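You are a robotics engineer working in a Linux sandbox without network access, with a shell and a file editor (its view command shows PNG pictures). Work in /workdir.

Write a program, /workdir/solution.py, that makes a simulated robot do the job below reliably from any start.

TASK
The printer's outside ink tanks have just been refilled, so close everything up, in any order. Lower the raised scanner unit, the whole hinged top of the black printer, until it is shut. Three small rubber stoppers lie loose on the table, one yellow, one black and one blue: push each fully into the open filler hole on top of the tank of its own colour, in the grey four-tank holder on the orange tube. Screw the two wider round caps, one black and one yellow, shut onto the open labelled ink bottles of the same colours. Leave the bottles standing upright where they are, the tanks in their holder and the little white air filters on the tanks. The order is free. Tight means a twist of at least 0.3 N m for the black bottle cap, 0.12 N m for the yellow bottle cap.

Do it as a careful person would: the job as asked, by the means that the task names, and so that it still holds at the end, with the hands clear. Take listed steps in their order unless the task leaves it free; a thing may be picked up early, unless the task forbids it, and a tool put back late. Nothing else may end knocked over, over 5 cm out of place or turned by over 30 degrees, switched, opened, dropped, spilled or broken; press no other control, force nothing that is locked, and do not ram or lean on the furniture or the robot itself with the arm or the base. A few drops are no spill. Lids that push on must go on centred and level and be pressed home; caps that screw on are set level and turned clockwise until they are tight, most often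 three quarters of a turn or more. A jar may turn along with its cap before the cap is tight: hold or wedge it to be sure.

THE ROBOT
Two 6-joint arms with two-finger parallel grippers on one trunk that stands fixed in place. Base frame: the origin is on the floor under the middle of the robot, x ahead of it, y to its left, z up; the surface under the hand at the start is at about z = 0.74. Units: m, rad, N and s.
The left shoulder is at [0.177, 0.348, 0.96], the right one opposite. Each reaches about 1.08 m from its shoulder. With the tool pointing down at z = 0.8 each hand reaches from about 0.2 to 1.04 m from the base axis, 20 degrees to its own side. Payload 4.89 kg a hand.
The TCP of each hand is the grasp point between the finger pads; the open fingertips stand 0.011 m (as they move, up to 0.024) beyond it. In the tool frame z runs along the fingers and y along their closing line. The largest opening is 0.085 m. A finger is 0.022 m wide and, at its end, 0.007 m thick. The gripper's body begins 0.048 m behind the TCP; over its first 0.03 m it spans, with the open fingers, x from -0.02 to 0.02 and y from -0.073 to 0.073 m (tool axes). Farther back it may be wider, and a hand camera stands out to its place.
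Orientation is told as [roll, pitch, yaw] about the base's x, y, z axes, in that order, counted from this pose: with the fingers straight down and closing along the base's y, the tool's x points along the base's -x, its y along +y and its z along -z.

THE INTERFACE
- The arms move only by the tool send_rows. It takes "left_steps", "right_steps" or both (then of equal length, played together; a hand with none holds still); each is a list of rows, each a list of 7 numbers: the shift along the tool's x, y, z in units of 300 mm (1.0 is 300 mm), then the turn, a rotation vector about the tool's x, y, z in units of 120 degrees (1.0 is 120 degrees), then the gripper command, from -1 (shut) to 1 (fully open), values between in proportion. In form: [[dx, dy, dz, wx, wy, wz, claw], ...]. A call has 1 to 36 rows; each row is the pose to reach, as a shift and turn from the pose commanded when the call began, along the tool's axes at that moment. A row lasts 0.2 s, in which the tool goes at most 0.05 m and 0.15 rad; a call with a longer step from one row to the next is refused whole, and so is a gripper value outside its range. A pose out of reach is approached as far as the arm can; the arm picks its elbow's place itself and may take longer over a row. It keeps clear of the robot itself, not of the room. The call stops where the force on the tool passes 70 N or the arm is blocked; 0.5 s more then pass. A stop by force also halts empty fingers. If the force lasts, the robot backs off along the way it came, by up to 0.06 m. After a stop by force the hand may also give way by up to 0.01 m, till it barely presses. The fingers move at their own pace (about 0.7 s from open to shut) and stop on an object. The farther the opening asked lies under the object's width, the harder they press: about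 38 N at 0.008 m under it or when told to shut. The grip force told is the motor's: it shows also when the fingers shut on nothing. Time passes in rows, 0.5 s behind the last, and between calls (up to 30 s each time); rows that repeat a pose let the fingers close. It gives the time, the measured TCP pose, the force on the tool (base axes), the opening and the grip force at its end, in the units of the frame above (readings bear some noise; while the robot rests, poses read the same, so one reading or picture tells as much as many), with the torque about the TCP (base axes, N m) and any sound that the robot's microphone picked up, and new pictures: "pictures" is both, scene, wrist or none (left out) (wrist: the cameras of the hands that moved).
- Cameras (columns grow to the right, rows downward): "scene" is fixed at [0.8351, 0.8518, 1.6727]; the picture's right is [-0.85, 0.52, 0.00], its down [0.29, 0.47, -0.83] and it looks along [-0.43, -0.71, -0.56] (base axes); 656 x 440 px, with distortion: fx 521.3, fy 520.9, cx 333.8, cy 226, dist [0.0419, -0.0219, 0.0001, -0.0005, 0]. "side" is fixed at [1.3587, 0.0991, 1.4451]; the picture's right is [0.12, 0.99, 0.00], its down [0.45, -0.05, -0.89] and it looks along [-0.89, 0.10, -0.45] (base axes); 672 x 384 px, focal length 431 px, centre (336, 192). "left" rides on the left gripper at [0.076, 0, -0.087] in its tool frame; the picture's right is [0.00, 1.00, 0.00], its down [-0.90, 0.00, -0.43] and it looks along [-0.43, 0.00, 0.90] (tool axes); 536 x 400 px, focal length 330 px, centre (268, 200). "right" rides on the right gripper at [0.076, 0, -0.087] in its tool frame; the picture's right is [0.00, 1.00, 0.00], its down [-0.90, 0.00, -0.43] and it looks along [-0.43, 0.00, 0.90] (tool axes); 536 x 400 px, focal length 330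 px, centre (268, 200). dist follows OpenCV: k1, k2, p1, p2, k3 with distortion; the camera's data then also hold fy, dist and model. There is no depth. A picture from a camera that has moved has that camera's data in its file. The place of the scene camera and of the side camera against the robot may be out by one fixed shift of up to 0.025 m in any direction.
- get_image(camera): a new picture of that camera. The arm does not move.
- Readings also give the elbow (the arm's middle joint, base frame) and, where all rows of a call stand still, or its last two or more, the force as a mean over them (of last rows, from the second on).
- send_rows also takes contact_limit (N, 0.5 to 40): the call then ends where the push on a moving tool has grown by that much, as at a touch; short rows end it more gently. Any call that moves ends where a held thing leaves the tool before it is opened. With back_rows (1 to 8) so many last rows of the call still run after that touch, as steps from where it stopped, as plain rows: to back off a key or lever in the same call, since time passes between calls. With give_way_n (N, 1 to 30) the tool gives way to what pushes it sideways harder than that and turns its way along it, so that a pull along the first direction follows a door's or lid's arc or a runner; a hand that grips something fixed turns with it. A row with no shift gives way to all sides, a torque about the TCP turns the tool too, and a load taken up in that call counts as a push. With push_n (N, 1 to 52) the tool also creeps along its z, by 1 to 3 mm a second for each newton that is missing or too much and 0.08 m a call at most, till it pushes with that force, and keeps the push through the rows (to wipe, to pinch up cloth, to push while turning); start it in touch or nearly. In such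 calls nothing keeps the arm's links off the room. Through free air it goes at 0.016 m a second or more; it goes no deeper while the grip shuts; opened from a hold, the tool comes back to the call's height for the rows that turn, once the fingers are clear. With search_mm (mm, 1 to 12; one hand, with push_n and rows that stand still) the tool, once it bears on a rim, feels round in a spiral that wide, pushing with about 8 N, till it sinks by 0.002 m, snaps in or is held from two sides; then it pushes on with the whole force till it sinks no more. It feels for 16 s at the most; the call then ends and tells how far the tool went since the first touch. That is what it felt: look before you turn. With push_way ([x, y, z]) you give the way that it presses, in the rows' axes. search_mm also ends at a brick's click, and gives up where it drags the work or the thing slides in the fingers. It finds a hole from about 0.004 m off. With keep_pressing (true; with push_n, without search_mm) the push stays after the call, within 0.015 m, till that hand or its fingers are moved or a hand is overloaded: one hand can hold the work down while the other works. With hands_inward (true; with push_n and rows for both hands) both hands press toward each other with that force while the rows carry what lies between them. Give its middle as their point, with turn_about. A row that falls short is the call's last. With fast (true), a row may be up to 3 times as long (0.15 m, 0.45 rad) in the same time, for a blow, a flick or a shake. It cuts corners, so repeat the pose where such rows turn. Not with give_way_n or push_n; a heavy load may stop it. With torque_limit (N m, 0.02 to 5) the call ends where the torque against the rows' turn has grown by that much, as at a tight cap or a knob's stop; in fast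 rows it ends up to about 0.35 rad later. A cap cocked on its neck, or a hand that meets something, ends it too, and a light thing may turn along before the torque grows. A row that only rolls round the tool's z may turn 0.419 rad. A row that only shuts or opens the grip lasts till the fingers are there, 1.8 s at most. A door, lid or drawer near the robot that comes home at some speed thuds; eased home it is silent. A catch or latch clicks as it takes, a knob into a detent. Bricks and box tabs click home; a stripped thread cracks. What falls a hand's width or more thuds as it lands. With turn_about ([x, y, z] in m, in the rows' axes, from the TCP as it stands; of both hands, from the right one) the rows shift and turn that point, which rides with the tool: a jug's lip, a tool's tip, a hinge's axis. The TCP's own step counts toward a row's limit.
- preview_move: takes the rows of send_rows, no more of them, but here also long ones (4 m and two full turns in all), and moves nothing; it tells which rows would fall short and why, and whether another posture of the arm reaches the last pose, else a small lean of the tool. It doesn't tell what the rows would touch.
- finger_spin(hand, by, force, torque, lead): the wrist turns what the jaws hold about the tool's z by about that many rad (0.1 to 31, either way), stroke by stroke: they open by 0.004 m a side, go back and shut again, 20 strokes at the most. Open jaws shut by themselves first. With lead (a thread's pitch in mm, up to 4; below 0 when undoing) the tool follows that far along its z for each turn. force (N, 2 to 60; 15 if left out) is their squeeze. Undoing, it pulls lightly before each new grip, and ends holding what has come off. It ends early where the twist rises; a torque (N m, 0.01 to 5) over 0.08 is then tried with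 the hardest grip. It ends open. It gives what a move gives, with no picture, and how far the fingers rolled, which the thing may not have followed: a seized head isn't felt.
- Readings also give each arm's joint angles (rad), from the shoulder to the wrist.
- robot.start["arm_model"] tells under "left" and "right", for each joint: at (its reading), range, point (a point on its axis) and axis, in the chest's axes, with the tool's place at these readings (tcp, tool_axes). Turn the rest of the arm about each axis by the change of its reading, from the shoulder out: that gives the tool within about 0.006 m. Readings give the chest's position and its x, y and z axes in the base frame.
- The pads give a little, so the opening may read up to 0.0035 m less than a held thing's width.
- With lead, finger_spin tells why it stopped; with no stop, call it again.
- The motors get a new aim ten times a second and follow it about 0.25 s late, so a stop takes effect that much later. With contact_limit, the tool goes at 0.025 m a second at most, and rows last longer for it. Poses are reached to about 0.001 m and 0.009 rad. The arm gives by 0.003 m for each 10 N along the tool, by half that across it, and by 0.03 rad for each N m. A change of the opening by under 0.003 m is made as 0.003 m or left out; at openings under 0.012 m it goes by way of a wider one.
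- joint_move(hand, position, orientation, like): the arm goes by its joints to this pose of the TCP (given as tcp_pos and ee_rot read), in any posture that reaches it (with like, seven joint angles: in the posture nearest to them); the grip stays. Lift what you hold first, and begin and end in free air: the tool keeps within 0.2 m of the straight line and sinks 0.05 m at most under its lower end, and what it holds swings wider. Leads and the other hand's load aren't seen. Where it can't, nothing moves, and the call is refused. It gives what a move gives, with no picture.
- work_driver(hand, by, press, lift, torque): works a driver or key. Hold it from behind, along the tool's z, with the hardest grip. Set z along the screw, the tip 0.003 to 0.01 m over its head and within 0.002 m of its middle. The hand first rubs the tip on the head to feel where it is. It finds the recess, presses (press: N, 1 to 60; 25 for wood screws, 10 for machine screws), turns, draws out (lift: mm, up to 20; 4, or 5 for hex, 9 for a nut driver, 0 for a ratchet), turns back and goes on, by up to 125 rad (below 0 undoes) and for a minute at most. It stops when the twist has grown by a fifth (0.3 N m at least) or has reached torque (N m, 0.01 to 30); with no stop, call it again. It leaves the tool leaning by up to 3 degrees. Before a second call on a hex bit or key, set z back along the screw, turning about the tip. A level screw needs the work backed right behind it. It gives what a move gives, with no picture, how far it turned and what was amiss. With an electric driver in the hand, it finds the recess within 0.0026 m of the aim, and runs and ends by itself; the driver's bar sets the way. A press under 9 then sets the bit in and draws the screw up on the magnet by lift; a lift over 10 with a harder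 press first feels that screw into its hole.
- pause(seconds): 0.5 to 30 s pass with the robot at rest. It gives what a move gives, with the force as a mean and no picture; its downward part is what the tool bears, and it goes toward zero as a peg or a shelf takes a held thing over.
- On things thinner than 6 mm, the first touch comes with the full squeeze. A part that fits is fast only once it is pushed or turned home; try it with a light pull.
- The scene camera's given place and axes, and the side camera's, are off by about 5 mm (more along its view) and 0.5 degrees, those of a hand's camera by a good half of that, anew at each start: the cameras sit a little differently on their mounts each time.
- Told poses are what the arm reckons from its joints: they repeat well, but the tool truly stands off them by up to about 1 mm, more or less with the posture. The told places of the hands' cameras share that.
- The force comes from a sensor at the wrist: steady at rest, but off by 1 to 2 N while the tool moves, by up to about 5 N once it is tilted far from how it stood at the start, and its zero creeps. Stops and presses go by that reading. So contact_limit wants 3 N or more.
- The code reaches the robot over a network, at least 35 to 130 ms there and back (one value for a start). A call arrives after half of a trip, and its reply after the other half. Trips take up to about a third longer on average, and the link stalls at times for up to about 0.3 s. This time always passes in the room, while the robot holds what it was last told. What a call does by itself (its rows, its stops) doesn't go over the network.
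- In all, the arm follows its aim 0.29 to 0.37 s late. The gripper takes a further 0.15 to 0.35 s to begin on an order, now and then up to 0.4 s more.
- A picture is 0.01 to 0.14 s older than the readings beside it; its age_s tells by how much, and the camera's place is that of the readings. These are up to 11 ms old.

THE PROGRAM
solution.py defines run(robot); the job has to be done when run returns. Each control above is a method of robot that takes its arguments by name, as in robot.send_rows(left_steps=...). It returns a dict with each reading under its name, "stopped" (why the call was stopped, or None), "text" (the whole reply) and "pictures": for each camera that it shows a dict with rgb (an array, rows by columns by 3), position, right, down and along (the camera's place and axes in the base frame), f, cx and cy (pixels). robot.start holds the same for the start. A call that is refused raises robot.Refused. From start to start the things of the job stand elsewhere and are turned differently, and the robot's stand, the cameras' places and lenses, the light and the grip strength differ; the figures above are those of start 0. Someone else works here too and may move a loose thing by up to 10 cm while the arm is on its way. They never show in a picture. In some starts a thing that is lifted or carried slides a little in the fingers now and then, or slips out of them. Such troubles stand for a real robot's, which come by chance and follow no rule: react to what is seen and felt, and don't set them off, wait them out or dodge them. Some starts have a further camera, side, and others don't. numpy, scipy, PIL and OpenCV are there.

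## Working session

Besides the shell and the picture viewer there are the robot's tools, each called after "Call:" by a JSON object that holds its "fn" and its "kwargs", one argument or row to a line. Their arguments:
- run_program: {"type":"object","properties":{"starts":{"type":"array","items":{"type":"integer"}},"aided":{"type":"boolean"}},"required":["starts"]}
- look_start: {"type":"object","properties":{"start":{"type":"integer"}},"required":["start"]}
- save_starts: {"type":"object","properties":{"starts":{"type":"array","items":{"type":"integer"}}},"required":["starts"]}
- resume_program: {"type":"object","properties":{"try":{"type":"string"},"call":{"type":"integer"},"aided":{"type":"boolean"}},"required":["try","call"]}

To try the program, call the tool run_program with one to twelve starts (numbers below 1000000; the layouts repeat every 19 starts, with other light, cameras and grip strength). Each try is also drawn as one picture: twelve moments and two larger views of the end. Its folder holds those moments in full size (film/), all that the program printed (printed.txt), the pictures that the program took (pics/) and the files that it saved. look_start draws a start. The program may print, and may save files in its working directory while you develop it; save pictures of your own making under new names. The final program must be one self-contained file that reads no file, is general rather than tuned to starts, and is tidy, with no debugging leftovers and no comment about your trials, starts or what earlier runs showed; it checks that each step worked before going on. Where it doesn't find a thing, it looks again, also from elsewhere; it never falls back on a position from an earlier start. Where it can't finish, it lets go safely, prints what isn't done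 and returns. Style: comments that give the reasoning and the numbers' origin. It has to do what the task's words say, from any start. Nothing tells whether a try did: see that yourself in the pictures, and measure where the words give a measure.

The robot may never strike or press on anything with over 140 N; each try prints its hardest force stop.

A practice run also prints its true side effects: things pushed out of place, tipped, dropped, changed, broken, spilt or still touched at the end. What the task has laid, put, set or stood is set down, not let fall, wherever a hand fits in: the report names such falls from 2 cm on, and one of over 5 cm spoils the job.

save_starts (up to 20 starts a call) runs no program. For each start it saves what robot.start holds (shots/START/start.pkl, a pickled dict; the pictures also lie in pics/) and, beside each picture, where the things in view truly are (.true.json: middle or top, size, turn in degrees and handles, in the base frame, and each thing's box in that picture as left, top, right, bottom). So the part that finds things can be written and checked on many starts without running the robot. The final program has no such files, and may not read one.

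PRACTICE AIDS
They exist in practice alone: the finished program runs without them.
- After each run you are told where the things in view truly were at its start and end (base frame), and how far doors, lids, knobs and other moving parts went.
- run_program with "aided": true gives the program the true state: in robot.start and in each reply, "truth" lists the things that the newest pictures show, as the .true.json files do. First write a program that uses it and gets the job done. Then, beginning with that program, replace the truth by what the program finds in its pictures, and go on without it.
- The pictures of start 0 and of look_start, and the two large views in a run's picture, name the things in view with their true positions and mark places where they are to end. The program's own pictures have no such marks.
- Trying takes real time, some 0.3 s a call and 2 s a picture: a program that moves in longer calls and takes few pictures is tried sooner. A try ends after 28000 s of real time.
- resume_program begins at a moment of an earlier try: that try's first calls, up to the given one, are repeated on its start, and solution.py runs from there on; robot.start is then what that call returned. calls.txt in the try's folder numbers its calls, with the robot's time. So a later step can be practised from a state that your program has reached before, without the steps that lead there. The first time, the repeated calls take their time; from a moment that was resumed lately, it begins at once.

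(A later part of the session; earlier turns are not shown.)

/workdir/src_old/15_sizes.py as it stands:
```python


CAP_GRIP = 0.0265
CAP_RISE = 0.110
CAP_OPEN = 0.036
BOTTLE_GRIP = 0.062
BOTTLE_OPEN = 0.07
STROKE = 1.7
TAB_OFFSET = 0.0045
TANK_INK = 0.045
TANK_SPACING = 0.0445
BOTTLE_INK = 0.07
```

Call:
{"fn": "run_program", "kwargs": {
  "starts": [19,20,21,23,24,25],
  "aided": true
}}

```text
start 19: the program ran to its end; ended at 460 s after 271 calls; force stops 0; side effects: none; picture: runs/023_start19/film.png
truly, at the start (base frame, m): scanner unit middle [0.954, 0.239, 0.987], turned to 31.3 degrees (shut 0.0, open 50.0); cyan tank stopper middle [0.33, -0.05, 0.748], turned -90.0 degrees; cyan ink tank middle [0.552, -0.052, 0.782], turned -90.0 degrees; yellow tank stopper middle [0.37, 0.02, 0.748], turned -90.0 degrees; yellow ink tank middle [0.508, -0.008, 0.782], turned -90.0 degrees; black tank stopper middle [0.39, -0.11, 0.748], turned -90.0 degrees; black ink tank middle [0.507, -0.052, 0.782], turned -90.0 degrees; black ink bottle middle [0.435, -0.183, 0.801], turned -84.0 degrees; yellow ink bottle middle [0.431, 0.138, 0.801], turned -127.0 degrees; air filter middle [0.519, -0.042, 0.83], turned -90.0 degrees
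truly, at the end (base frame, m): scanner unit middle [0.919, 0.239, 0.91], turned to 0.2 degrees (shut 0.0, open 50.0); cyan tank stopper middle [0.553, -0.053, 0.825], turned -95.0 degrees; cyan ink tank middle [0.553, -0.053, 0.782], turned -90.0 degrees; yellow tank stopper middle [0.509, -0.009, 0.825], turned -95.0 degrees; yellow ink tank middle [0.509, -0.009, 0.782], turned -90.0 degrees; black tank stopper middle [0.508, -0.051, 0.825], turned -86.0 degrees; black ink tank middle [0.508, -0.051, 0.782], turned -90.0 degrees; black ink bottle middle [0.436, -0.183, 0.801], turned -84.0 degrees; yellow ink bottle middle [0.431, 0.137, 0.801], turned -127.0 degrees; spray bottle trigger middle [0.555, 0.587, 0.965], turned to -0.0 degrees (shut 0.0, open 20.0)
truly, parts that move: scanner unit turns from 0 (shut) to 50 (open) degrees: 31.3 at the start, 0.1 to 31.3 on the way, 0.2 at the end; spray bottle trigger turns from 0 (shut) to 20 (open) degrees: -0 at the start, -0 to -0 on the way, -0 at the end; computer power button slides from 0 (shut) to 2 (open) mm: -0 at the start, -0 to -0 on the way, -0 at the end; document lid turns from 0 (shut) to 100 (open) degrees: -0 at the start, -0 to -0 on the way, -0 at the end; minus key slides from 0 (shut) to 1 (open) mm: -0 at the start, -0 to -0 on the way, -0 at the end; copy key slides from 0 (shut) to 1 (open) mm: -0 at the start, -0 to -0 on the way, -0 at the end; plus key slides from 0 (shut) to 1 (open) mm: -0 at the start, -0 to -0 on the way, -0 at the end; test key slides from 0 (shut) to 1 (open) mm: -0 at the start, -0 to -0 on the way, -0 at the end
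All done.

start 20: the program ran to its end; ended at 512 s after 294 calls; force stops 0; side effects: none; picture: runs/023_start20/film.png
truly, at the start (base frame, m): scanner unit middle [0.954, 0.189, 0.987], turned to 31.3 degrees (shut 0.0, open 50.0); cyan tank stopper middle [0.33, -0.1, 0.748], turned -90.0 degrees; cyan ink tank middle [0.552, -0.102, 0.782], turned -90.0 degrees; yellow tank stopper middle [0.37, -0.03, 0.748], turned -90.0 degrees; yellow ink tank middle [0.508, -0.058, 0.782], turned -90.0 degrees; black tank stopper middle [0.39, -0.16, 0.748], turned -90.0 degrees; black ink tank middle [0.508, -0.102, 0.782], turned -90.0 degrees; black ink bottle middle [0.357, -0.483, 0.801], turned -66.0 degrees; yellow ink bottle middle [0.377, 0.326, 0.801], turned 31.0 degrees
truly, at the end (base frame, m): scanner unit middle [0.919, 0.189, 0.91], turned to 0.2 degrees (shut 0.0, open 50.0); cyan tank stopper middle [0.554, -0.103, 0.825], turned -95.0 degrees; cyan ink tank middle [0.554, -0.103, 0.782], turned -90.0 degrees; yellow tank stopper middle [0.509, -0.059, 0.825], turned -94.0 degrees; yellow ink tank middle [0.509, -0.059, 0.782], turned -90.0 degrees; black tank stopper middle [0.509, -0.103, 0.825], turned -85.0 degrees; black ink tank middle [0.509, -0.103, 0.782], turned -91.0 degrees; black ink bottle middle [0.357, -0.483, 0.801], turned -65.0 degrees; yellow ink bottle middle [0.377, 0.326, 0.801], turned 31.0 degrees; spray bottle trigger middle [0.555, 0.537, 0.965], turned to -0.0 degrees (shut 0.0, open 20.0)
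truly, parts that move: scanner unit turns from 0 (shut) to 50 (open) degrees: 31.3 at the start, 0.1 to 31.3 on the way, 0.2 at the end; spray bottle trigger turns from 0 (shut) to 20 (open) degrees: -0 at the start, -0 to -0 on the way, -0 at the end; computer power button slides from 0 (shut) to 2 (open) mm: -0 at the start, -0 to -0 on the way, -0 at the end; scan key slides from 0 (shut) to 1 (open) mm: -0 at the start, -0 to -0 on the way, -0 at the end; power key slides from 0 (shut) to 1 (open) mm: -0 at the start, -0 to -0 on the way, -0 at the end; document lid turns from 0 (shut) to 100 (open) degrees: -0 at the start, -0 to -0 on the way, -0 at the end; minus key slides from 0 (shut) to 1 (open) mm: -0 at the start, -0 to -0 on the way, -0 at the end; copy key slides from 0 (shut) to 1 (open) mm: -0 at the start, -0 to -0 on the way, -0 at the end
All done.

start 21: the program ran to its end; ended at 751 s after 447 calls; force stops 0; side effects: none; picture: runs/023_start21/film.png
truly, at the start (base frame, m): scanner unit middle [1.004, 0.19, 0.987], turned to 31.3 degrees (shut 0.0, open 50.0); cyan tank stopper middle [0.38, -0.1, 0.748], turned -90.0 degrees; cyan ink tank middle [0.603, -0.102, 0.782], turned -90.0 degrees; yellow tank stopper middle [0.42, -0.03, 0.748], turned -90.0 degrees; yellow ink tank middle [0.558, -0.058, 0.782], turned -90.0 degrees; black tank stopper middle [0.44, -0.16, 0.748], turned -90.0 degrees; black ink tank middle [0.558, -0.102, 0.782], turned -90.0 degrees; black ink bottle middle [0.44, -0.451, 0.801], turned 130.0 degrees; yellow ink bottle middle [0.426, 0.031, 0.801], turned -120.0 degrees; spray bottle trigger middle [0.605, 0.537, 0.965], turned to -0.0 degrees (shut 0.0, open 20.0)
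truly, at the end (base frame, m): scanner unit middle [0.968, 0.19, 0.91], turned to 0.1 degrees (shut 0.0, open 50.0); cyan tank stopper middle [0.602, -0.103, 0.825], turned -94.0 degrees; cyan ink tank middle [0.602, -0.103, 0.782], turned -90.0 degrees; yellow tank stopper middle [0.56, -0.057, 0.825], turned -96.0 degrees; yellow ink tank middle [0.56, -0.057, 0.782], turned -90.0 degrees; black tank stopper middle [0.556, -0.103, 0.827], turned -90.0 degrees; black ink tank middle [0.55, -0.102, 0.785], turned -94.0 degrees; black ink bottle middle [0.441, -0.451, 0.801], turned 130.0 degrees; yellow ink bottle middle [0.425, 0.032, 0.801], turned -119.0 degrees; spray bottle trigger middle [0.605, 0.537, 0.965], turned to -0.0 degrees (shut 0.0, open 20.0)
truly, parts that move: scanner unit turns from 0 (shut) to 50 (open) degrees: 31.3 at the start, 0.1 to 31.3 on the way, 0.1 at the end; spray bottle trigger turns from 0 (shut) to 20 (open) degrees: -0 at the start, -0 to -0 on the way, -0 at the end; computer power button slides from 0 (shut) to 2 (open) mm: -0 at the start, -0 to -0 on the way, -0 at the end; document lid turns from 0 (shut) to 100 (open) degrees: -0 at the start, -0 to -0 on the way, -0 at the end; minus key slides from 0 (shut) to 1 (open) mm: -0 at the start, -0 to -0 on the way, -0 at the end; copy key slides from 0 (shut) to 1 (open) mm: -0 at the start, -0 to -0 on the way, -0 at the end; plus key slides from 0 (shut) to 1 (open) mm: -0 at the start, -0 to -0 on the way, -0 at the end; test key slides from 0 (shut) to 1 (open) mm: -0 at the start, -0 to -0 on the way, -0 at the end
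the black stopper: the black stopper is not in its tank
the black stopper: the black stopper is not where it was seen
the black stopper: the black stopper is not where it was seen
the black stopper: the black stopper is not where it was seen
the black stopper: the black stopper is not where it was seen
Not done: the black stopper

start 23: the program ran to its end; ended at 557 s after 323 calls; force stops 0; side effects: none; picture: runs/023_start23/film.png
truly, at the start (base frame, m): scanner unit middle [0.904, 0.239, 0.987], turned to 31.3 degrees (shut 0.0, open 50.0); cyan tank stopper middle [0.28, -0.05, 0.748], turned -90.0 degrees; cyan ink tank middle [0.502, -0.052, 0.782], turned -90.0 degrees; yellow tank stopper middle [0.32, 0.02, 0.748], turned -90.0 degrees; yellow ink tank middle [0.457, -0.008, 0.782], turned -90.0 degrees; black tank stopper middle [0.34, -0.11, 0.748], turned -90.0 degrees; black ink tank middle [0.457, -0.052, 0.782], turned -90.0 degrees; black ink bottle middle [0.45, -0.416, 0.801], turned 173.0 degrees; yellow ink bottle middle [0.42, 0.111, 0.801], turned -169.0 degrees
truly, at the end (base frame, m): scanner unit middle [0.869, 0.239, 0.91], turned to 0.1 degrees (shut 0.0, open 50.0); cyan tank stopper middle [0.502, -0.052, 0.825], turned -95.0 degrees; cyan ink tank middle [0.502, -0.052, 0.782], turned -90.0 degrees; yellow tank stopper middle [0.459, -0.007, 0.825], turned -94.0 degrees; yellow ink tank middle [0.459, -0.007, 0.782], turned -90.0 degrees; black tank stopper middle [0.458, -0.055, 0.826], turned -85.0 degrees; black ink tank middle [0.458, -0.051, 0.784], turned -90.0 degrees; black ink bottle middle [0.45, -0.416, 0.801], turned 174.0 degrees; yellow ink bottle middle [0.419, 0.112,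 0.801], turned -169.0 degrees; spray bottle trigger middle [0.505, 0.587, 0.965], turned to -0.0 degrees (shut 0.0, open 20.0)
truly, parts that move: scanner unit turns from 0 (shut) to 50 (open) degrees: 31.3 at the start, 0 to 31.3 on the way, 0.1 at the end; spray bottle trigger turns from 0 (shut) to 20 (open) degrees: -0 at the start, -0 to -0 on the way, -0 at the end; computer power button slides from 0 (shut) to 2 (open) mm: -0 at the start, -0 to -0 on the way, -0 at the end; document lid turns from 0 (shut) to 100 (open) degrees: -0 at the start, -0 to -0 on the way, -0 at the end; minus key slides from 0 (shut) to 1 (open) mm: -0 at the start, -0 to -0 on the way, -0 at the end; copy key slides from 0 (shut) to 1 (open) mm: -0 at the start, -0 to -0 on the way, -0 at the end; plus key slides from 0 (shut) to 1 (open) mm: -0 at the start, -0 to -0 on the way, -0 at the end; test key slides from 0 (shut) to 1 (open) mm: -0 at the start, -0 to -0 on the way, -0 at the end
All done.

start 24: the program ran to its end; ended at 641 s after 382 calls; force stops 1, the hardest at 70 N; side effects: none; picture: runs/023_start24/film.png
truly, at the start (base frame, m): scanner unit middle [1.004, 0.29, 0.987], turned to 31.3 degrees (shut 0.0, open 50.0); cyan tank stopper middle [0.38, 0.0, 0.748], turned -90.0 degrees; cyan ink tank middle [0.603, -0.002, 0.782], turned -90.0 degrees; yellow tank stopper middle [0.42, 0.07, 0.748], turned -90.0 degrees; yellow ink tank middle [0.558, 0.042, 0.782], turned -90.0 degrees; black tank stopper middle [0.44, -0.06, 0.748], turned -90.0 degrees; black ink tank middle [0.558, -0.002, 0.782], turned -90.0 degrees; black ink bottle middle [0.389, -0.305, 0.801], turned -85.0 degrees; yellow ink bottle middle [0.365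, 0.293, 0.801], turned 162.0 degrees
truly, at the end (base frame, m): scanner unit middle [0.968, 0.29, 0.91], turned to 0.1 degrees (shut 0.0, open 50.0); cyan tank stopper middle [0.412, -0.1, 0.745], turned 74.0 degrees; cyan ink tank middle [0.603, -0.002, 0.782], turned -90.0 degrees; yellow tank stopper middle [0.558, 0.042, 0.825], turned -94.0 degrees; yellow ink tank middle [0.558, 0.042, 0.782], turned -90.0 degrees; black tank stopper middle [0.559, -0.002, 0.825], turned -85.0 degrees; black ink tank middle [0.559, -0.002, 0.782], turned -90.0 degrees; black ink bottle middle [0.39, -0.303, 0.801], turned -86.0 degrees; yellow ink bottle middle [0.366, 0.293, 0.801], turned 163.0 degrees; spray bottle trigger middle [0.605, 0.637, 0.965], turned to -0.0 degrees (shut 0.0, open 20.0)
truly, parts that move: scanner unit turns from 0 (shut) to 50 (open) degrees: 31.3 at the start, 0.1 to 31.3 on the way, 0.1 at the end; spray bottle trigger turns from 0 (shut) to 20 (open) degrees: -0 at the start, -0 to -0 on the way, -0 at the end; document lid turns from 0 (shut) to 100 (open) degrees: -0 at the start, -0 to -0 on the way, -0 at the end; minus key slides from 0 (shut) to 1 (open) mm: -0 at the start, -0 to -0 on the way, -0 at the end; copy key slides from 0 (shut) to 1 (open) mm: -0 at the start, -0 to -0 on the way, -0 at the end; plus key slides from 0 (shut) to 1 (open) mm: -0 at the start, -0 to -0 on the way, -0 at the end; test key slides from 0 (shut) to 1 (open) mm: -0 at the start, -0 to -0 on the way, -0 at the end; back key slides from 0 (shut) to 1 (open) mm: -0 at the start, -0 to -0 on the way, -0 at the end
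the blue stopper: the cyan stopper has slipped
the blue stopper: the fingers did not get hold of the cyan stopper
the blue stopper: the fingers did not get hold of the cyan stopper
the blue stopper: the fingers did not get hold of the cyan stopper
the blue stopper: the fingers did not get hold of the cyan stopper
Not done: the blue stopper

start 25: the program ran to its end; ended at 758 s after 439 calls; force stops 0; side effects: none; picture: runs/023_start25/film.png
truly, at the start (base frame, m): scanner unit middle [1.004, 0.19, 0.987], turned to 31.3 degrees (shut 0.0, open 50.0); cyan tank stopper middle [0.38, -0.1, 0.748], turned -90.0 degrees; cyan ink tank middle [0.603, -0.102, 0.782], turned -90.0 degrees; yellow tank stopper middle [0.42, -0.03, 0.748], turned -90.0 degrees; yellow ink tank middle [0.558, -0.058, 0.782], turned -90.0 degrees; black tank stopper middle [0.44, -0.16, 0.748], turned -90.0 degrees; black ink tank middle [0.558, -0.102, 0.782], turned -90.0 degrees; black ink bottle middle [0.556, -0.377, 0.801], turned 2.0 degrees; yellow ink bottle middle [0.333, -0.047, 0.801], turned 146.0 degrees; spray bottle trigger middle [0.605, 0.537, 0.965], turned to -0.0 degrees (shut 0.0, open 20.0)
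truly, at the end (base frame, m): scanner unit middle [0.969, 0.19, 0.91], turned to 0.2 degrees (shut 0.0, open 50.0); cyan tank stopper middle [0.603, -0.101, 0.825], turned -95.0 degrees; cyan ink tank middle [0.603, -0.101, 0.782], turned -90.0 degrees; yellow tank stopper middle [0.552, -0.044, 0.828], turned -92.0 degrees; yellow ink tank middle [0.552, -0.044, 0.785], turned -87.0 degrees; black tank stopper middle [0.557, -0.102, 0.827], turned -89.0 degrees; black ink tank middle [0.551, -0.101, 0.785], turned -94.0 degrees; black ink bottle middle [0.555, -0.376, 0.801], turned 2.0 degrees; yellow ink bottle middle [0.332, -0.046, 0.801], turned 146.0 degrees; spray bottle trigger middle [0.605, 0.537, 0.965], turned to -0.0 degrees (shut 0.0, open 20.0)
truly, parts that move: scanner unit turns from 0 (shut) to 50 (open) degrees: 31.3 at the start, 0.1 to 31.3 on the way, 0.2 at the end; spray bottle trigger turns from 0 (shut) to 20 (open) degrees: -0 at the start, -0 to -0 on the way, -0 at the end; computer power button slides from 0 (shut) to 2 (open) mm: -0 at the start, -0 to -0 on the way, -0 at the end; document lid turns from 0 (shut) to 100 (open) degrees: -0 at the start, -0 to -0 on the way, -0 at the end; minus key slides from 0 (shut) to 1 (open) mm: -0 at the start, -0 to -0 on the way, -0 at the end; copy key slides from 0 (shut) to 1 (open) mm: -0 at the start, -0 to -0 on the way, -0 at the end; plus key slides from 0 (shut) to 1 (open) mm: -0 at the start, -0 to -0 on the way, -0 at the end; test key slides from 0 (shut) to 1 (open) mm: -0 at the start, -0 to -0 on the way, -0 at the end
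the black stopper: the black stopper is not in its tank
the black stopper: the black stopper is not to be seen
the black stopper: the black stopper is not where it was seen
the black stopper: the black stopper is not to be seen
the black stopper: the black stopper is not to be seen
Not done: the black stopper
```

```bash
cd /workdir && ls && wc -l src/*.py && cat build.sh lg.sh && cat src/0*.py src/15_sizes.py src/20_arm.py
```

```text
__pycache__
build.sh
dev
lg.sh
mock.sh
mont.py
pics
runs
shots
solution.py
src
src_old
start0
survey.py
v
  145 src/10_body.py
   28 src/15_sizes.py
  121 src/20_arm.py
  138 src/30_desk.py
   71 src/40_view.py
  269 src/50_find.py
  480 src/60_job.py
 1252 total
#!/bin/bash
cd /workdir; cat src/*.py > solution.py; [ "$1" = dev ] && cat dev/hook.py >> solution.py; python -m py_compile solution.py && wc -l solution.py
#!/bin/bash
# condensed log
for r in "$@"; do echo "== $r"; grep -v "survey\|(true) ink tube\|(true) scanner\|grip . 0.0" runs/$r*/log.txt | sed 's/stopped in row \([0-9]*\) (.* hand): the \(force\|torque\)[a-z ]\{0,14\}/STOP\1/; s/contact_limit/cl/; s/torque_limit/tl/; s/  */ /g' | cut -c1-170; done


TABLE = 0.74
TAB_OFFSET = 0.0045
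TAB_GRIP = 0.0357
TAB_WIDTH = 0.0037
TAB_OPEN = 0.016
STOPPER_RISE = 0.0765
FLANGE_GRIP = 0.0275
FLANGE_WIDTH = 0.0175
FLANGE_OPEN = 0.03
CAP_GRIP = 0.0265
CAP_WIDTH = 0.0235
CAP_RISE = 0.110
CAP_OPEN = 0.036
BOTTLE_GRIP = 0.062
BOTTLE_OPEN = 0.07
BOTTLE_WIDTH = 0.0405
STROKE = 1.7
TANK_INK = 0.045
TANK_SPACING = 0.0445
BOTTLE_INK = 0.07
NAME_WIDTH = 0.045
WIDE = 0.085
LOOK = TABLE + 0.16
CARRY = TABLE + 0.18
TANK_CORNERS = {'black': (-1, -1), 'yellow': (-1, 1), 'cyan': (1, -1), 'magenta': (1, 1)}
TWIST = {'black': 0.45, 'yellow': 0.2}


class Trouble(Exception):
    """A step did not work; the text says what was seen or felt."""


class Arm:
    """One arm: its readings, its commanded pose, and moves given in the base frame."""
    ROW_SHIFT, ROW_TURN, ROW_ROLL = 0.045, 0.135, 0.375   # a tenth under what a row may do

    def __init__(self, robot, hand, readings):
        self.robot, self.hand, self.readings = robot, hand, readings
        self.side = 1 if hand == 'left' else -1
        self.home = np.array([0.42, 0.48 * self.side, TABLE + 0.6])
        self.chain = Chain(robot.start, hand)
        self.aim_place, self.aim_tool = self.place, self.tool
        self.aim_opening = self.opening
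        self.refused = []   # postures that it was sent to and did not reach; further plans avoid them

    def read(self, name):
        return np.array(self.readings[f'{self.hand}_{name}'], float)

    place = property(lambda self: self.read('tcp_pos'))
    tool = property(lambda self: Rotation.from_euler('xyz', self.read('ee_rot')).as_matrix() @ DOWN)
    force = property(lambda self: self.read('wrist_force'))
    torque = property(lambda self: self.read('wrist_torque'))
    opening = property(lambda self: float(self.read('opening')))
    joints = property(lambda self: self.read('joint angles')[Chain.USED])

    def balls(self):
        middles, radii = self.chain.balls(self.joints, self.opening)
        return middles[0], radii

    def balls_at(self, poses, opening):
        """The room that the arm takes up in all of these poses together."""
        q = self.chain.inverse([pose[0] for pose in poses], [pose[1] for pose in poses])[0]
        middles, radii = self.chain.balls(q, opening)
        return middles.reshape(-1, 3), np.tile(radii, len(poses))

    def follow(self, poses, opening=None, **options):
        """Play these poses as rows. Returns why the arm stopped early, or None."""
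        if opening is not None:
            self.aim_opening = opening
        claw = min(1.0, self.aim_opening / WIDE * 2 - 1)
        while poses:
            # A call has 36 rows at most, and stays under a half turn, where a rotation vector flips.
            part = list(itertools.takewhile(lambda pose: np.linalg.norm(turn_of(self.aim_tool.T @ pose[1])) < 2.7, poses[:36]))
            poses = poses[len(part):]
            rows = [[*map(float, self.aim_tool.T @ (place - self.aim_place) / 0.3),
                     *map(float, turn_of(self.aim_tool.T @ tool) / np.radians(120)), float(claw)]
                    for place, tool in part]
            reply = self.robot.send_rows(**{f'{self.hand}_steps': rows}, **options)
            self.readings.update(reply)
            self.aim_place, self.aim_tool = part[-1]
            # After a stop or a push the robot counts on from where the tool is, not from the last row.
            if reply['stopped'] or 'push_n' in options or np.linalg.norm(self.place - self.aim_place) > 0.012:
                self.aim_place, self.aim_tool = self.place, self.tool
            if reply['stopped']:
                return reply['stopped']
        return None

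    def line(self, place, tool, shift=ROW_SHIFT, start=None):
        """Poses, a row apart, on the straight way from the commanded pose (or from start)."""
        place0, tool0 = start or (self.aim_place, self.aim_tool)
        swing = turn_of(tool @ tool0.T)
        count = int(max(np.linalg.norm(place - place0) / shift, np.linalg.norm(swing) / self.ROW_TURN)) + 1
        return [(place0 + (place - place0) * k, turn(swing * k) @ tool0) for k in np.arange(1, count + 1) / count]

    def move(self, place=None, tool=None, shift=ROW_SHIFT, rest=0, **options):
        """Go straight, then stand for `rest` rows, over which the force is read as a mean."""
        poses = self.line(self.aim_place if place is None else np.asarray(place, float),
                          self.aim_tool if tool is None else tool, shift)
        return self.follow(poses + poses[-1:] * rest, **options)

    def steer(self, place, **options):
        """Move in free air by what is missing from the measured place, not from the commanded one."""
        self.aim_place = self.place
        return self.move(place, **options)

    def lift(self, z):
        """Go straight up to this height, unless the tool is higher already."""
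        if self.place[2] < z - 0.005:
            self.move(at(self.aim_place, z))

    def lower(self, z, force):
        """Go straight down to this height; True if something stops the tool with that force first."""
        return bool(self.move(at(self.aim_place, z), contact_limit=force))

    def touch(self, over, z, force):
        """Come sideways to a point in free air, then down until this force is felt, to z at the most.
        Returns the height at which the tool stands then."""
        self.move(at(self.aim_place, max(over[2], self.aim_place[2])))
        self.steer(over)
        self.lower(z, force)
        return self.place[2]

    def grip(self, opening):
        """Drive the fingers to this opening and return the one that they reach."""
        self.move(opening=opening)
        return self.opening

    def sweep(self, start, end):
        """Poses on a straight line whose turning is taken from the joints' own way between the two
        postures, so that the wrist turns the way round that its limits allow."""
        q = self.chain.inverse([start[0], end[0]], [start[1], end[1]])[0]
        fine = np.linspace(0, 1, 41)
        tools = self.chain.forward(q[0] + np.outer(fine, q[1] - q[0]))[1]
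        rate = np.linalg.norm(turn_of(tools[1:] @ tools[:-1].transpose(0, 2, 1)), axis=1).max() * 40
        if np.allclose(start[0], end[0], atol=1e-6) and np.allclose(start[1][:, 2], end[1][:, 2], atol=1e-6):
            short = turn_of(start[1].T @ end[1])[2]
            roll = short + 2 * np.pi * round(((q[1, 5] - q[0, 5]) * self.chain.roll_sign - short) / (2 * np.pi))
            count = int(abs(roll) / self.ROW_ROLL) + 1
            return [(end[0], start[1] @ turn(roll * k / count * UP)) for k in range(1, count + 1)]
        count = int(max(np.linalg.norm(end[0] - start[0]) / self.ROW_SHIFT, rate / self.ROW_TURN)) + 1
        steps = np.arange(1, count + 1) / count
        tools = self.chain.forward(q[0] + np.outer(steps, q[1] - q[0]))[1]
        poses = [(start[0] + (end[0] - start[0]) * k, tool) for k, tool in zip(steps, tools)]
        return poses[:-1] + [end]

    def heard(self, sound):
        return any(sound in line for line in self.readings['text'].splitlines() if 'heard' in line)cat: 'src/0*.py': No such file or directory
```

```bash
cd /workdir && cat src/60_job.py
```

```text
class Job:
    """The steps of the job. Each raises Trouble if a check fails, and can be begun again after recover()."""

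    def __init__(self, robot):
        readings = dict(robot.start)
        self.arms = [Arm(robot, hand, readings) for hand in HANDS]
        self.left = self.arms[0]
        self.cameras = {arm: Camera(arm) for arm in self.arms}
        self.desk = Desk(self.arms)
        self.loose = {'black stopper', 'yellow stopper', 'cyan stopper', 'black cap', 'yellow cap'}
        self.loads = {}      # arm -> (the name of what it carries, the TCP's height over its foot, opening to let go)
        self.mistaken = []   # (name, place) of what looked right from afar but not from near
        self.surveyed = False

    # ---- looking

    def survey(self):
        """Find everything from high up, and from further places as long as something is in doubt."""
        desk, views = self.desk, []
        for x, ys in VANTAGES:
            for arm in self.arms:
                desk.park(desk.other(arm))
                for y in ys:
                    desk.travel(arm, [x, y * arm.side, TABLE + 0.5], tool_axes(0), WIDE)
                    views.append(self.cameras[arm].look())
            if self.map_desk(views):
                break
        for name in ('black tank', 'black bottle', 'yellow bottle'):
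            self.place_of(name)   # it is not safe to reach down before all tall things are known
        self.surveyed = True

    def map_desk(self, views):
        """Enter what these views show in the desk's map; True if nothing is left in doubt."""
        desk = self.desk
        score, holder, angle = find_holder(views)
        if score < 0.35:   # about 0.6 at the tanks
            desk.places = {}
            return False
        desk.holder, desk.holder_turn, desk.bare = holder, angle, bare_spots(views)
        desk.places = {f'{colour} tank': holder + tank_corner(colour, angle) for colour in TANK_CORNERS}
        desk.rough = set(desk.places)

        def enter(name, candidates, spacing):
            """Take the best candidate that has not let a close look down before; True if it is a sure one."""
            ranked = [(sum(name == wrong and np.linalg.norm(place - there) < 0.015 for wrong, there in self.mistaken) // 2, not sure, i)
                      for i, (place, sure) in enumerate(candidates)
                      if 0.15 < place[0] < holder[0] + 0.04 and abs(place[1]) < 0.65
                      and all(np.linalg.norm(place - known) > spacing for known in desk.places.values())]
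            if not ranked:
                return False
            desk.places[name] = candidates[min(ranked)[2]][0]
            desk.rough.add(name)
            return not any(min(ranked)[:2])

        # Black comes last, since the shadow of another thing may pass for it.
        found = [enter(f'{colour} bottle', [(place, True) for place in bottle_places(views, colour)], 0.035) for colour in ('yellow', 'black')]
        for colour in ('cyan', 'yellow', 'black'):
            things = loose_things(views, colour, desk)
            found += [enter(name, [(place, count > 1) for count, kind, place in things if name.endswith(kind)], 0.015)
                      for name in sorted(self.loose) if name.startswith(colour)]
        return all(found)

    def place_of(self, name):
        if name not in self.desk.places:
            raise Trouble(f'the {name} is not to be seen')
        return self.desk.places[name]

    def look_round(self, arm, target, height, ahead=0.0, without=()):
        """Views of a point from three sides, in which what is left of the camera's error cancels.
        With `ahead` the tool stands back by that much, for a more slanting view."""
        desk, views = self.desk, []
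        way = target - arm.chain.points[0]
        yaws = np.arctan2(way[1], way[0]) + np.array([-2.1, 0, 2.1])
        if arm.joints[5] * arm.chain.roll_sign < 0:   # begin on the side that the wrist is turned to already
            yaws = yaws[::-1]
        for nominal in yaws:
            options = [(nominal + more, ahead * share) for share in (1, 0.6) for more in (0, -0.3, 0.3, -0.6, 0.6)]
            poses = [(at(target - back * heading(yaw), height), tool_axes(yaw)) for yaw, back in options]
            for (place, tool), gap in zip(poses, desk.gaps(arm, poses, WIDE)):
                if gap > 0.004 and desk.in_sight(place + tool @ LENS, target, without):
                    desk.travel(arm, place, tool, WIDE)
                    views.append(self.cameras[arm].look())
                    break
        return views

    def measure_loose(self, arm, name):
        """Find a stopper's or cap's exact place; returns the direction in which a stopper's tab stands."""
        (colour, kind), camera, place = name.split(), self.cameras[arm], self.place_of(name)
        views = []
        if kind == 'cap' or not camera.trained:
            views += self.look_round(arm, at(place, HALF_UP), LOOK)
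        if kind == 'stopper' or len(views) < 3:
            views += self.look_round(arm, at(place, HALF_UP), LOOK, ahead=0.07)   # only so does the tab stand out
        sightings = [(view, outline_near(view, colour, place, 0.02)) for view in views]
        sightings = [(view, outline) for view, outline in sightings if outline is not None]
        if len(sightings) < 2:
            self.mistaken += [(name, place)] * 2
            raise Trouble(f'the {name} is not where it was seen')
        miss, found, angle = camera.fit(sightings, kind, place)
        if miss > 0.0009:
            self.mistaken.append((name, place))
            raise Trouble(f'what was taken for the {name} has another shape')
        self.desk.places[name] = found
        self.desk.rough.discard(name)
        return angle

    def measure_tanks(self):
        desk = self.desk
        views = self.look_round(self.left, at(desk.holder, TABLE + 0.1), TABLE + 0.2, without=TANKS)
        if len(views) < 2:
            raise Trouble('there is no room to look at the tanks')
        for within in (0.012, 0.004):   # the second pass has the holder's turn from the first
            found = {colour: find_hole(views, colour, desk.places[f'{colour} tank'], desk.holder_turn, within) for colour in TANK_CORNERS}
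            if np.median([score for score, _ in found.values()]) < 0.35:
                raise Trouble('the tanks are not where they were seen')
            desk.holder = np.mean([place for _, place in found.values()], 0)
            desk.holder_turn = np.angle(sum(complex(*(place - desk.holder)) / complex(*TANK_CORNERS[colour])
                                            for colour, (_, place) in found.items()))
            desk.places.update({f'{colour} tank': place for colour, (_, place) in found.items()})
        desk.rough -= set(TANKS)

    def measure_bottle(self, arm, name):
        place = self.place_of(name)
        views = self.look_round(arm, at(place, TABLE + 0.11), TABLE + 0.22, without=[name])
        capped = name.replace('bottle', 'cap') not in self.loose
        score, found = find_neck(views, place, 0.015, capped=capped) if views else (0, None)
        if score < 0.35:
            self.mistaken.append((name, place))
            raise Trouble(f'the {name} is not where it was seen')
        self.desk.places[name] = found
        self.desk.rough.discard(name)

    # ---- picking up and setting down

    def first_fit(self, arm, name, poses, opening, need=0.004):
        """The index of the first of these grasps that has room, or None. Before it gives up it takes a
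        close look at the tall neighbours, as they were given a wide berth so far."""
        desk = self.desk
        while True:
            fitting = np.flatnonzero(desk.room_above(arm, poses, opening, [name]) > need)
            near = [other for other in desk.rough if other.split()[1] in ('bottle', 'tank')
                    and np.linalg.norm(desk.places[other] - desk.places[name]) < 0.14]
            if len(fitting) or not near:
                return fitting[0] if len(fitting) else None
            if near[0] in TANKS:
                desk.park(self.arms[1])
                self.measure_tanks()
                if arm is not self.left:
                    desk.park(self.left)
            else:
                self.measure_bottle(arm, near[0])

    def pick(self, arm, name, angle, pose, opening, width):
        """Take a measured thing with this grasp, and lift it over the bottles."""
        desk, (colour, kind), (grasp, tool) = self.desk, name.split(), pose
        # A last look from just above: somebody may have moved it while the arm was on its way.
        desk.travel(arm, at(grasp, TABLE + 0.115), tool, opening, [name])
        view = self.cameras[arm].look()
        outline = outline_near(view, colour, desk.places[name], 0.006)
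        if outline is None:
            raise Trouble(f'the {name} is no longer where it was')
        miss, place, _ = self.cameras[arm].fit([(view, outline)], kind, desk.places[name], angle)
        if miss > 0.0012 or np.linalg.norm(place - desk.places[name]) > 0.003:
            raise Trouble(f'the {name} has been moved')
        arm.steer(grasp + 0.022 * UP)
        if arm.steer(grasp, contact_limit=7):
            raise Trouble(f'the fingers met something over the {name}')
        self.loads[arm] = (name, grasp[2] - TABLE, opening)
        if abs(arm.grip(0) - width) > 0.002:
            del self.loads[arm]
            arm.grip(opening)
            raise Trouble(f'the fingers did not get hold of the {name}')
        del desk.places[name]
        arm.lift(CARRY)
        self.check_load(arm, width)

    def check_load(self, arm, width):
        if abs(arm.opening - width) > 0.002:
            raise Trouble(f'the {self.loads[arm][0]} has slipped')

    def set_down(self, arm):
        """Put what the arm carries on a bare spot, lowering it until the table bears it."""
        desk, (name, height, opening) = self.desk, self.loads[arm]
        arm.lift(CARRY)
        lean = np.arcsin(arm.aim_tool[2, 0] * -1)
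        poses = [(at(spot, TABLE + height), tool_axes(0, lean)) for spot in desk.free_spots()[:200:5]]
        fitting = np.flatnonzero(desk.room_above(arm, poses, opening, []) > 0.01) if poses else []
        if not len(fitting):
            raise Trouble(f'there is no place to put the {name} down')
        spot, tool = poses[fitting[0]]
        desk.travel(arm, at(spot, CARRY), tool)
        arm.steer(spot + 0.025 * UP)
        arm.lower(spot[2] - 0.004, 6)
        arm.grip(opening)
        del self.loads[arm]
        desk.places[name] = spot[:2]
        desk.rough.add(name)
        arm.lift(CARRY)

    def move_aside(self, name, measured_by, angle):
        """Take a thing from a tight corner to open table, with whatever yaw, lean and arm fit in there."""
        height, opening, width = ((CAP_GRIP, CAP_OPEN, CAP_WIDTH) if name.endswith('cap')
                                  else (FLANGE_GRIP, FLANGE_OPEN, FLANGE_WIDTH))
        options = [(yaw, lean) for lean in (0, -0.2, 0.2, -0.35, 0.35) for yaw in YAWS]
        for arm in (measured_by, self.desk.other(measured_by)):
            self.desk.park(self.desk.other(arm))
            if arm is not measured_by:
                angle = self.measure_loose(arm, name)
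            # A leaning fingertip's corner hangs lower by half the finger's width times the sine.
            poses = [(at(self.desk.places[name], TABLE + height + 0.011 * abs(np.sin(lean))), tool_axes(yaw, lean))
                     for yaw, lean in options]
            choice = self.first_fit(arm, name, poses, opening, need=0.002)
            if choice is not None:
                self.pick(arm, name, angle, poses[choice], opening, width)
                self.set_down(arm)
                return
        raise Trouble(f'there is no room for the fingers at the {name}')

    # ---- the steps

    def plug(self, colour):
        """Push a stopper into its tank. It is held by its tab: by the thin flange it would tilt."""
        desk, arm, name = self.desk, self.left, f'{colour} stopper'
        for last in (False, True):
            desk.park(self.arms[1])
            angle = self.measure_loose(arm, name)
            self.measure_tanks()
            hole = desk.places[f'{colour} tank']
            # The tab is to end up pointing away from the filter, which leaves the fingers most room.
            corner = tank_corner(colour, desk.holder_turn)
            outward = np.arctan2(corner[1], corner[0])
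            sides = sorted((np.pi / 2, -np.pi / 2), key=lambda side: -np.cos(outward + side))
            ends = [(at(hole, TABLE + TAB_GRIP + STOPPER_RISE) + TAB_OFFSET * heading(outward), tool_axes(outward + side))
                    for side in sides]
            usable = np.flatnonzero(desk.room_above(arm, ends, TAB_OPEN, TANKS) > 0.002)
            if not len(usable):
                raise Trouble(f'there is no room over the {colour} tank')
            grasps = [(at(desk.places[name], TABLE + TAB_GRIP) + TAB_OFFSET * heading(angle), tool_axes(angle + sides[i]))
                      for i in usable]
            choice = self.first_fit(arm, name, grasps, TAB_OPEN)
            if choice is not None:
                break
            if last:
                raise Trouble(f'there is no room for the fingers at the {name}')
            self.move_aside(name, arm, angle)
        self.pick(arm, name, angle, grasps[choice], TAB_OPEN, TAB_WIDTH)
        seat, tool = ends[usable[choice]]
        desk.travel(arm, at(seat, CARRY), tool)
        self.check_load(arm, TAB_WIDTH)
        score, seen = find_hole([self.cameras[arm].look()], colour, hole, desk.holder_turn, 0.008)
        if score < 0.3 or np.linalg.norm(seen - hole) > 0.004:
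            raise Trouble('the tanks have been moved')
        arm.steer(seat + 0.016 * UP)
        for beside in PROBES[:13]:
            self.check_load(arm, TAB_WIDTH)
            # On the rim it would stand 6 mm higher. In the hole it snaps in under 8 N.
            if arm.touch(seat + tool @ beside + 0.012 * UP, seat[2] - 0.006, 8) < seat[2] + 0.002 or arm.heard('snap'):
                break
        else:
            raise Trouble(f'the {name} does not go into its hole')
        seat = at(arm.place, seat[2])
        arm.lower(seat[2] - 0.012, 22)
        # The fingers open by 2 mm a side only, as the filter stands right behind one of them.
        arm.move(arm.aim_place + 0.001 * UP, opening=0.0078)
        del self.loads[arm]
        self.loose.remove(name)
        arm.steer(seat + 0.018 * UP)
        self.press_home(colour, seat, tool)

    def press_home(self, colour, seat, tool):
        """Press on the tab with shut fingertips, which also tells how high the stopper stands."""
        arm = self.left
        arm.grip(0)
        arm.lower(seat[2] - 0.004, 25)
        height = arm.place[2] - seat[2]
        arm.lift(CARRY)
        if height < 0:
            self.loose.add(f'{colour} stopper')
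            raise Trouble(f'the {colour} stopper is not in its tank')
        if height > 0.0065:
            raise Trouble(f'the {colour} stopper stands too high')

    def cap(self, colour):
        desk, bottle = self.desk, f'{colour} bottle'
        place = self.place_of(bottle)
        holds = {arm: desk.choose_hold(arm, bottle) for arm in self.arms}
        # Of two equal ways, the arm on the bottle's side is to hold it: its elbow then stays out of the way.
        holder = max(self.arms, key=lambda arm: holds[arm].score + 0.01 * arm.side * place[1])
        screwer = desk.other(holder)
        if f'{colour} cap' in self.loose:
            self.set_cap(screwer, colour, holds[holder].yaw)
        else:
            desk.park(holder)
            self.measure_bottle(screwer, bottle)
        self.tighten(screwer, colour)

    def set_cap(self, arm, colour, yaw):
        """Set a cap level on its bottle's neck."""
        desk, name, bottle = self.desk, f'{colour} cap', f'{colour} bottle'
        for last in (False, True):
            desk.park(desk.other(arm))
            self.measure_loose(arm, name)
            self.measure_bottle(arm, bottle)
            grasps = [(at(desk.places[name], TABLE + CAP_GRIP), tool_axes(angle)) for angle in YAWS]
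            choice = self.first_fit(arm, name, grasps, CAP_OPEN)
            if choice is not None:
                break
            if last:
                raise Trouble(f'there is no room for the fingers at the {name}')
            self.move_aside(name, arm, 0.0)
        self.pick(arm, name, 0.0, grasps[choice], CAP_OPEN, CAP_WIDTH)
        seat = at(desk.places[bottle], TABLE + CAP_GRIP + CAP_RISE + 0.0035)
        # From 3 cm beyond the bottle the camera sees the neck's ring past the cap.
        desk.travel(arm, at(seat, CARRY) + 0.03 * heading(yaw), tool_axes(yaw))
        self.check_load(arm, CAP_WIDTH)
        score, seen = find_neck([self.cameras[arm].look()], seat[:2], 0.008)
        if score < 0.3 or np.linalg.norm(seen - seat[:2]) > 0.004:
            raise Trouble(f'the {bottle} has been moved')
        # On the neck's rim the cap stands 9 mm higher than seated. As it may have slid in the fingers, the
        # rim is felt first, 4 mm aside along the closing line, the one way in which it cannot slide.
        tool = tool_axes(yaw)
        arm.steer(seat + 0.025 * UP)
        rim = arm.touch(seat + 0.004 * tool[:, 1] + 0.02 * UP, seat[2], 5)
        if rim < seat[2] + 0.002:
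            raise Trouble(f'the {name} does not meet its bottle')
        for beside in PROBES:
            self.check_load(arm, CAP_WIDTH)
            if arm.touch(at(seat + tool @ beside, rim + 0.004), rim - 0.014, 5) < rim - 0.005:
                break
        else:
            raise Trouble(f'the {name} does not go on its bottle')
        # The thread holds it from here on: lifting it would lift the bottle.
        arm.grip(CAP_OPEN)
        del self.loads[arm]
        self.loose.remove(name)
        arm.lift(CARRY)

    def tighten(self, screwer, colour):
        """Screw a started cap home while the other hand keeps the bottle from turning along."""
        desk, holder, bottle = self.desk, self.desk.other(screwer), f'{colour} bottle'
        _, gap, grasp, tool, yaw, wait = desk.choose_hold(holder, bottle)
        if gap < 0.002:
            raise Trouble(f'there is no room to hold the {bottle}')
        stand_off = at(grasp, grasp[2] + 0.012) - 0.05 * np.cross(tool[:, 1], UP)
        seat, begin = at(desk.places[bottle], TABLE + CAP_GRIP + CAP_RISE), tool_axes(yaw)
        desk.travel(screwer, wait, tool_axes(0), CAP_OPEN)
        desk.travel(holder, stand_off, tool, BOTTLE_OPEN)
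        try:
            if holder.steer(grasp, contact_limit=8):
                raise Trouble(f'the fingers met something at the {bottle}')
            holder.grip(BOTTLE_WIDTH + 0.009)   # the last bit is then slow, and the bottle is not knocked
            if abs(holder.grip(0) - BOTTLE_WIDTH) > 0.005:
                raise Trouble(f'the fingers did not get hold of the {bottle}')
            desk.travel(screwer, seat + 0.025 * UP, begin, CAP_OPEN, [bottle])
            if screwer.steer(seat, contact_limit=8):
                raise Trouble(f'the fingers met something over the {colour} cap')
            self.screw(screwer, colour, begin)
        finally:
            if screwer.place[2] < CARRY:
                screwer.grip(CAP_OPEN)
                screwer.lift(CARRY)
            holder.grip(BOTTLE_OPEN)
            holder.move(stand_off, shift=0.025)
            desk.travel(screwer, wait, tool_axes(0))
            desk.park(holder)

    def screw(self, arm, colour, begin):
        """Turn clockwise, stroke by stroke, until the twist that is read at rest is the one wanted."""
        turned = 0
        while turned < 4 * np.pi:
            if abs(arm.grip(0) - CAP_WIDTH) > 0.002:
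                self.loose.add(f'{colour} cap')
                raise Trouble(f'the {colour} cap is not on its bottle')
            arm.move(rest=3)
            zero = arm.torque[2]
            push = {'push_n': 6} if turned == 0 else {}   # until the thread has taken
            # Slowly, since a stop comes 0.3 s late and the seat is stiff (1.4 N m per rad for the black cap).
            arm.follow([(arm.aim_place, turn(-angle * UP) @ begin) for angle in np.linspace(0, STROKE, 29)[1:]], torque_limit=0.06, **push)
            while True:
                arm.move(rest=3)
                stroke, twist = -turn_of(arm.tool @ begin.T)[2], arm.torque[2] - zero
                if twist >= TWIST[colour]:
                    if turned + stroke < np.pi:
                        raise Trouble(f'the {colour} cap binds before it is down')
                    return
                if stroke > STROKE - 0.05 + 0.5 * (twist > 0.05):
                    break
                arm.move(tool=turn(-0.04 * UP) @ arm.aim_tool)
            turned += stroke
            arm.grip(CAP_OPEN)
            arm.aim_place, arm.aim_tool = arm.place, arm.tool
            arm.follow(arm.sweep((arm.aim_place, arm.aim_tool), (arm.aim_place, begin)))
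        raise Trouble(f'the {colour} cap does not get tight')

    def shut_scanner(self):
        """Press the scanner unit down along its hinge's arc with shut fingertips."""
        desk, arm, tool = self.desk, self.left, tool_axes(0, 0.75)
        desk.park(self.arms[1])
        views, plate = [], None
        for x, y in ((0.47, 0.12), (0.47, 0.38), (0.42, 0.25), (0.42, 0.5), (0.42, 0.0)):
            desk.travel(arm, [x, y, TABLE + 0.59], tool_axes(0, 0.6), WIDE)
            views.append(self.cameras[arm].look())
            plate = find_name_plate(views)
            if plate is not None:
                break
        else:
            raise Trouble('the raised scanner unit is not to be seen')
        rise = plate[2] - HINGE_HEIGHT
        hinge = np.array([plate[0] + np.sqrt(PLATE_RADIUS ** 2 - rise ** 2), plate[1], HINGE_HEIGHT])
        raised = np.arcsin(rise / PLATE_RADIUS) - PLATE_ANGLE

        def over_lid(angle):
            return hinge + turn([0, angle, 0]) @ [-0.29, 0, 0.06] - 0.024 * tool[:, 2]

        before = plate + [-0.08, 0, 0.16]
        try:
            if arm.move(before, tool, opening=0) or arm.move(over_lid(raised + 0.1), shift=0.03):
                raise Trouble('the hand did not get over the scanner unit')
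            arc = [(over_lid(angle), tool) for angle in np.linspace(raised + 0.1, -0.06, 30)]
            touched = arm.follow(arc, contact_limit=12)
            miss = arm.place[2] - over_lid(0)[2]
            if not touched or abs(miss) > 0.008:
                raise Trouble(f'the scanner unit does not bear the hand where it would when shut ({miss:+.3f} m)')
        finally:
            arm.lift(TABLE + 0.3)
            arm.move(before)
            arm.move([0.45, before[1], TABLE + 0.55])

    def recover(self):
        """Get both hands empty and out of the way; what has moved or fallen is then looked for afresh."""
        self.surveyed = False
        for arm in self.arms:
            if arm in self.loads and arm.opening > 0.0015:
                self.set_down(arm)
            self.loads.pop(arm, None)
            arm.lift(CARRY)


VANTAGES = ((0.33, (0.13, 0.40)), (0.27, (0.0, 0.24)), (0.42, (0.06, 0.5)))
LENS = np.array([0.076, 0.0, -0.087])
TANKS = [f'{colour} tank' for colour in TANK_CORNERS]
YAWS = np.radians(sorted(range(-165, 181, 15), key=abs))
# Where a held thing is tried, in the tool frame, if it lands on the rim. A cap drops on from 1.3 mm off, so
# the tries lie 1.9 mm apart in a honeycomb, which is longest along x: that is the way it can slide in the fingers.
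PROBES = sorted((0.0019 * np.array([i + j % 2 / 2, 0.87 * j, 0]) for i in range(-4, 4) for j in (-1, 0, 1)),
                key=lambda beside: np.hypot(beside[0], 1.1 * beside[1]))
HINGE_HEIGHT = TABLE + 0.146
PLATE_RADIUS = 0.329
PLATE_ANGLE = 0.11


def run(robot):
    job = Job(robot)
    steps = {'the blue stopper': lambda: job.plug('cyan'),
             'the black stopper': lambda: job.plug('black'),
             'the yellow stopper': lambda: job.plug('yellow'),
             'the black cap': lambda: job.cap('black'),
             'the yellow cap': lambda: job.cap('yellow'),
             'the scanner unit': job.shut_scanner}
    for _ in range(5):
        for what, step in list(steps.items()):
            try:
                if not job.surveyed:
                    job.survey()
                step()
                del steps[what]
            except (Trouble, robot.Refused) as trouble:
                print(f'{what}: {trouble}')
                try:
                    job.recover()
                except (Trouble, robot.Refused) as trouble:
                    print(f'while letting go: {trouble}')
    for arm in job.arms:
        try:
            job.desk.park(arm)
        except (Trouble, robot.Refused) as trouble:
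            print(f'while clearing the hands: {trouble}')
    print('Not done: ' + ', '.join(steps) if steps else 'All done.')
```

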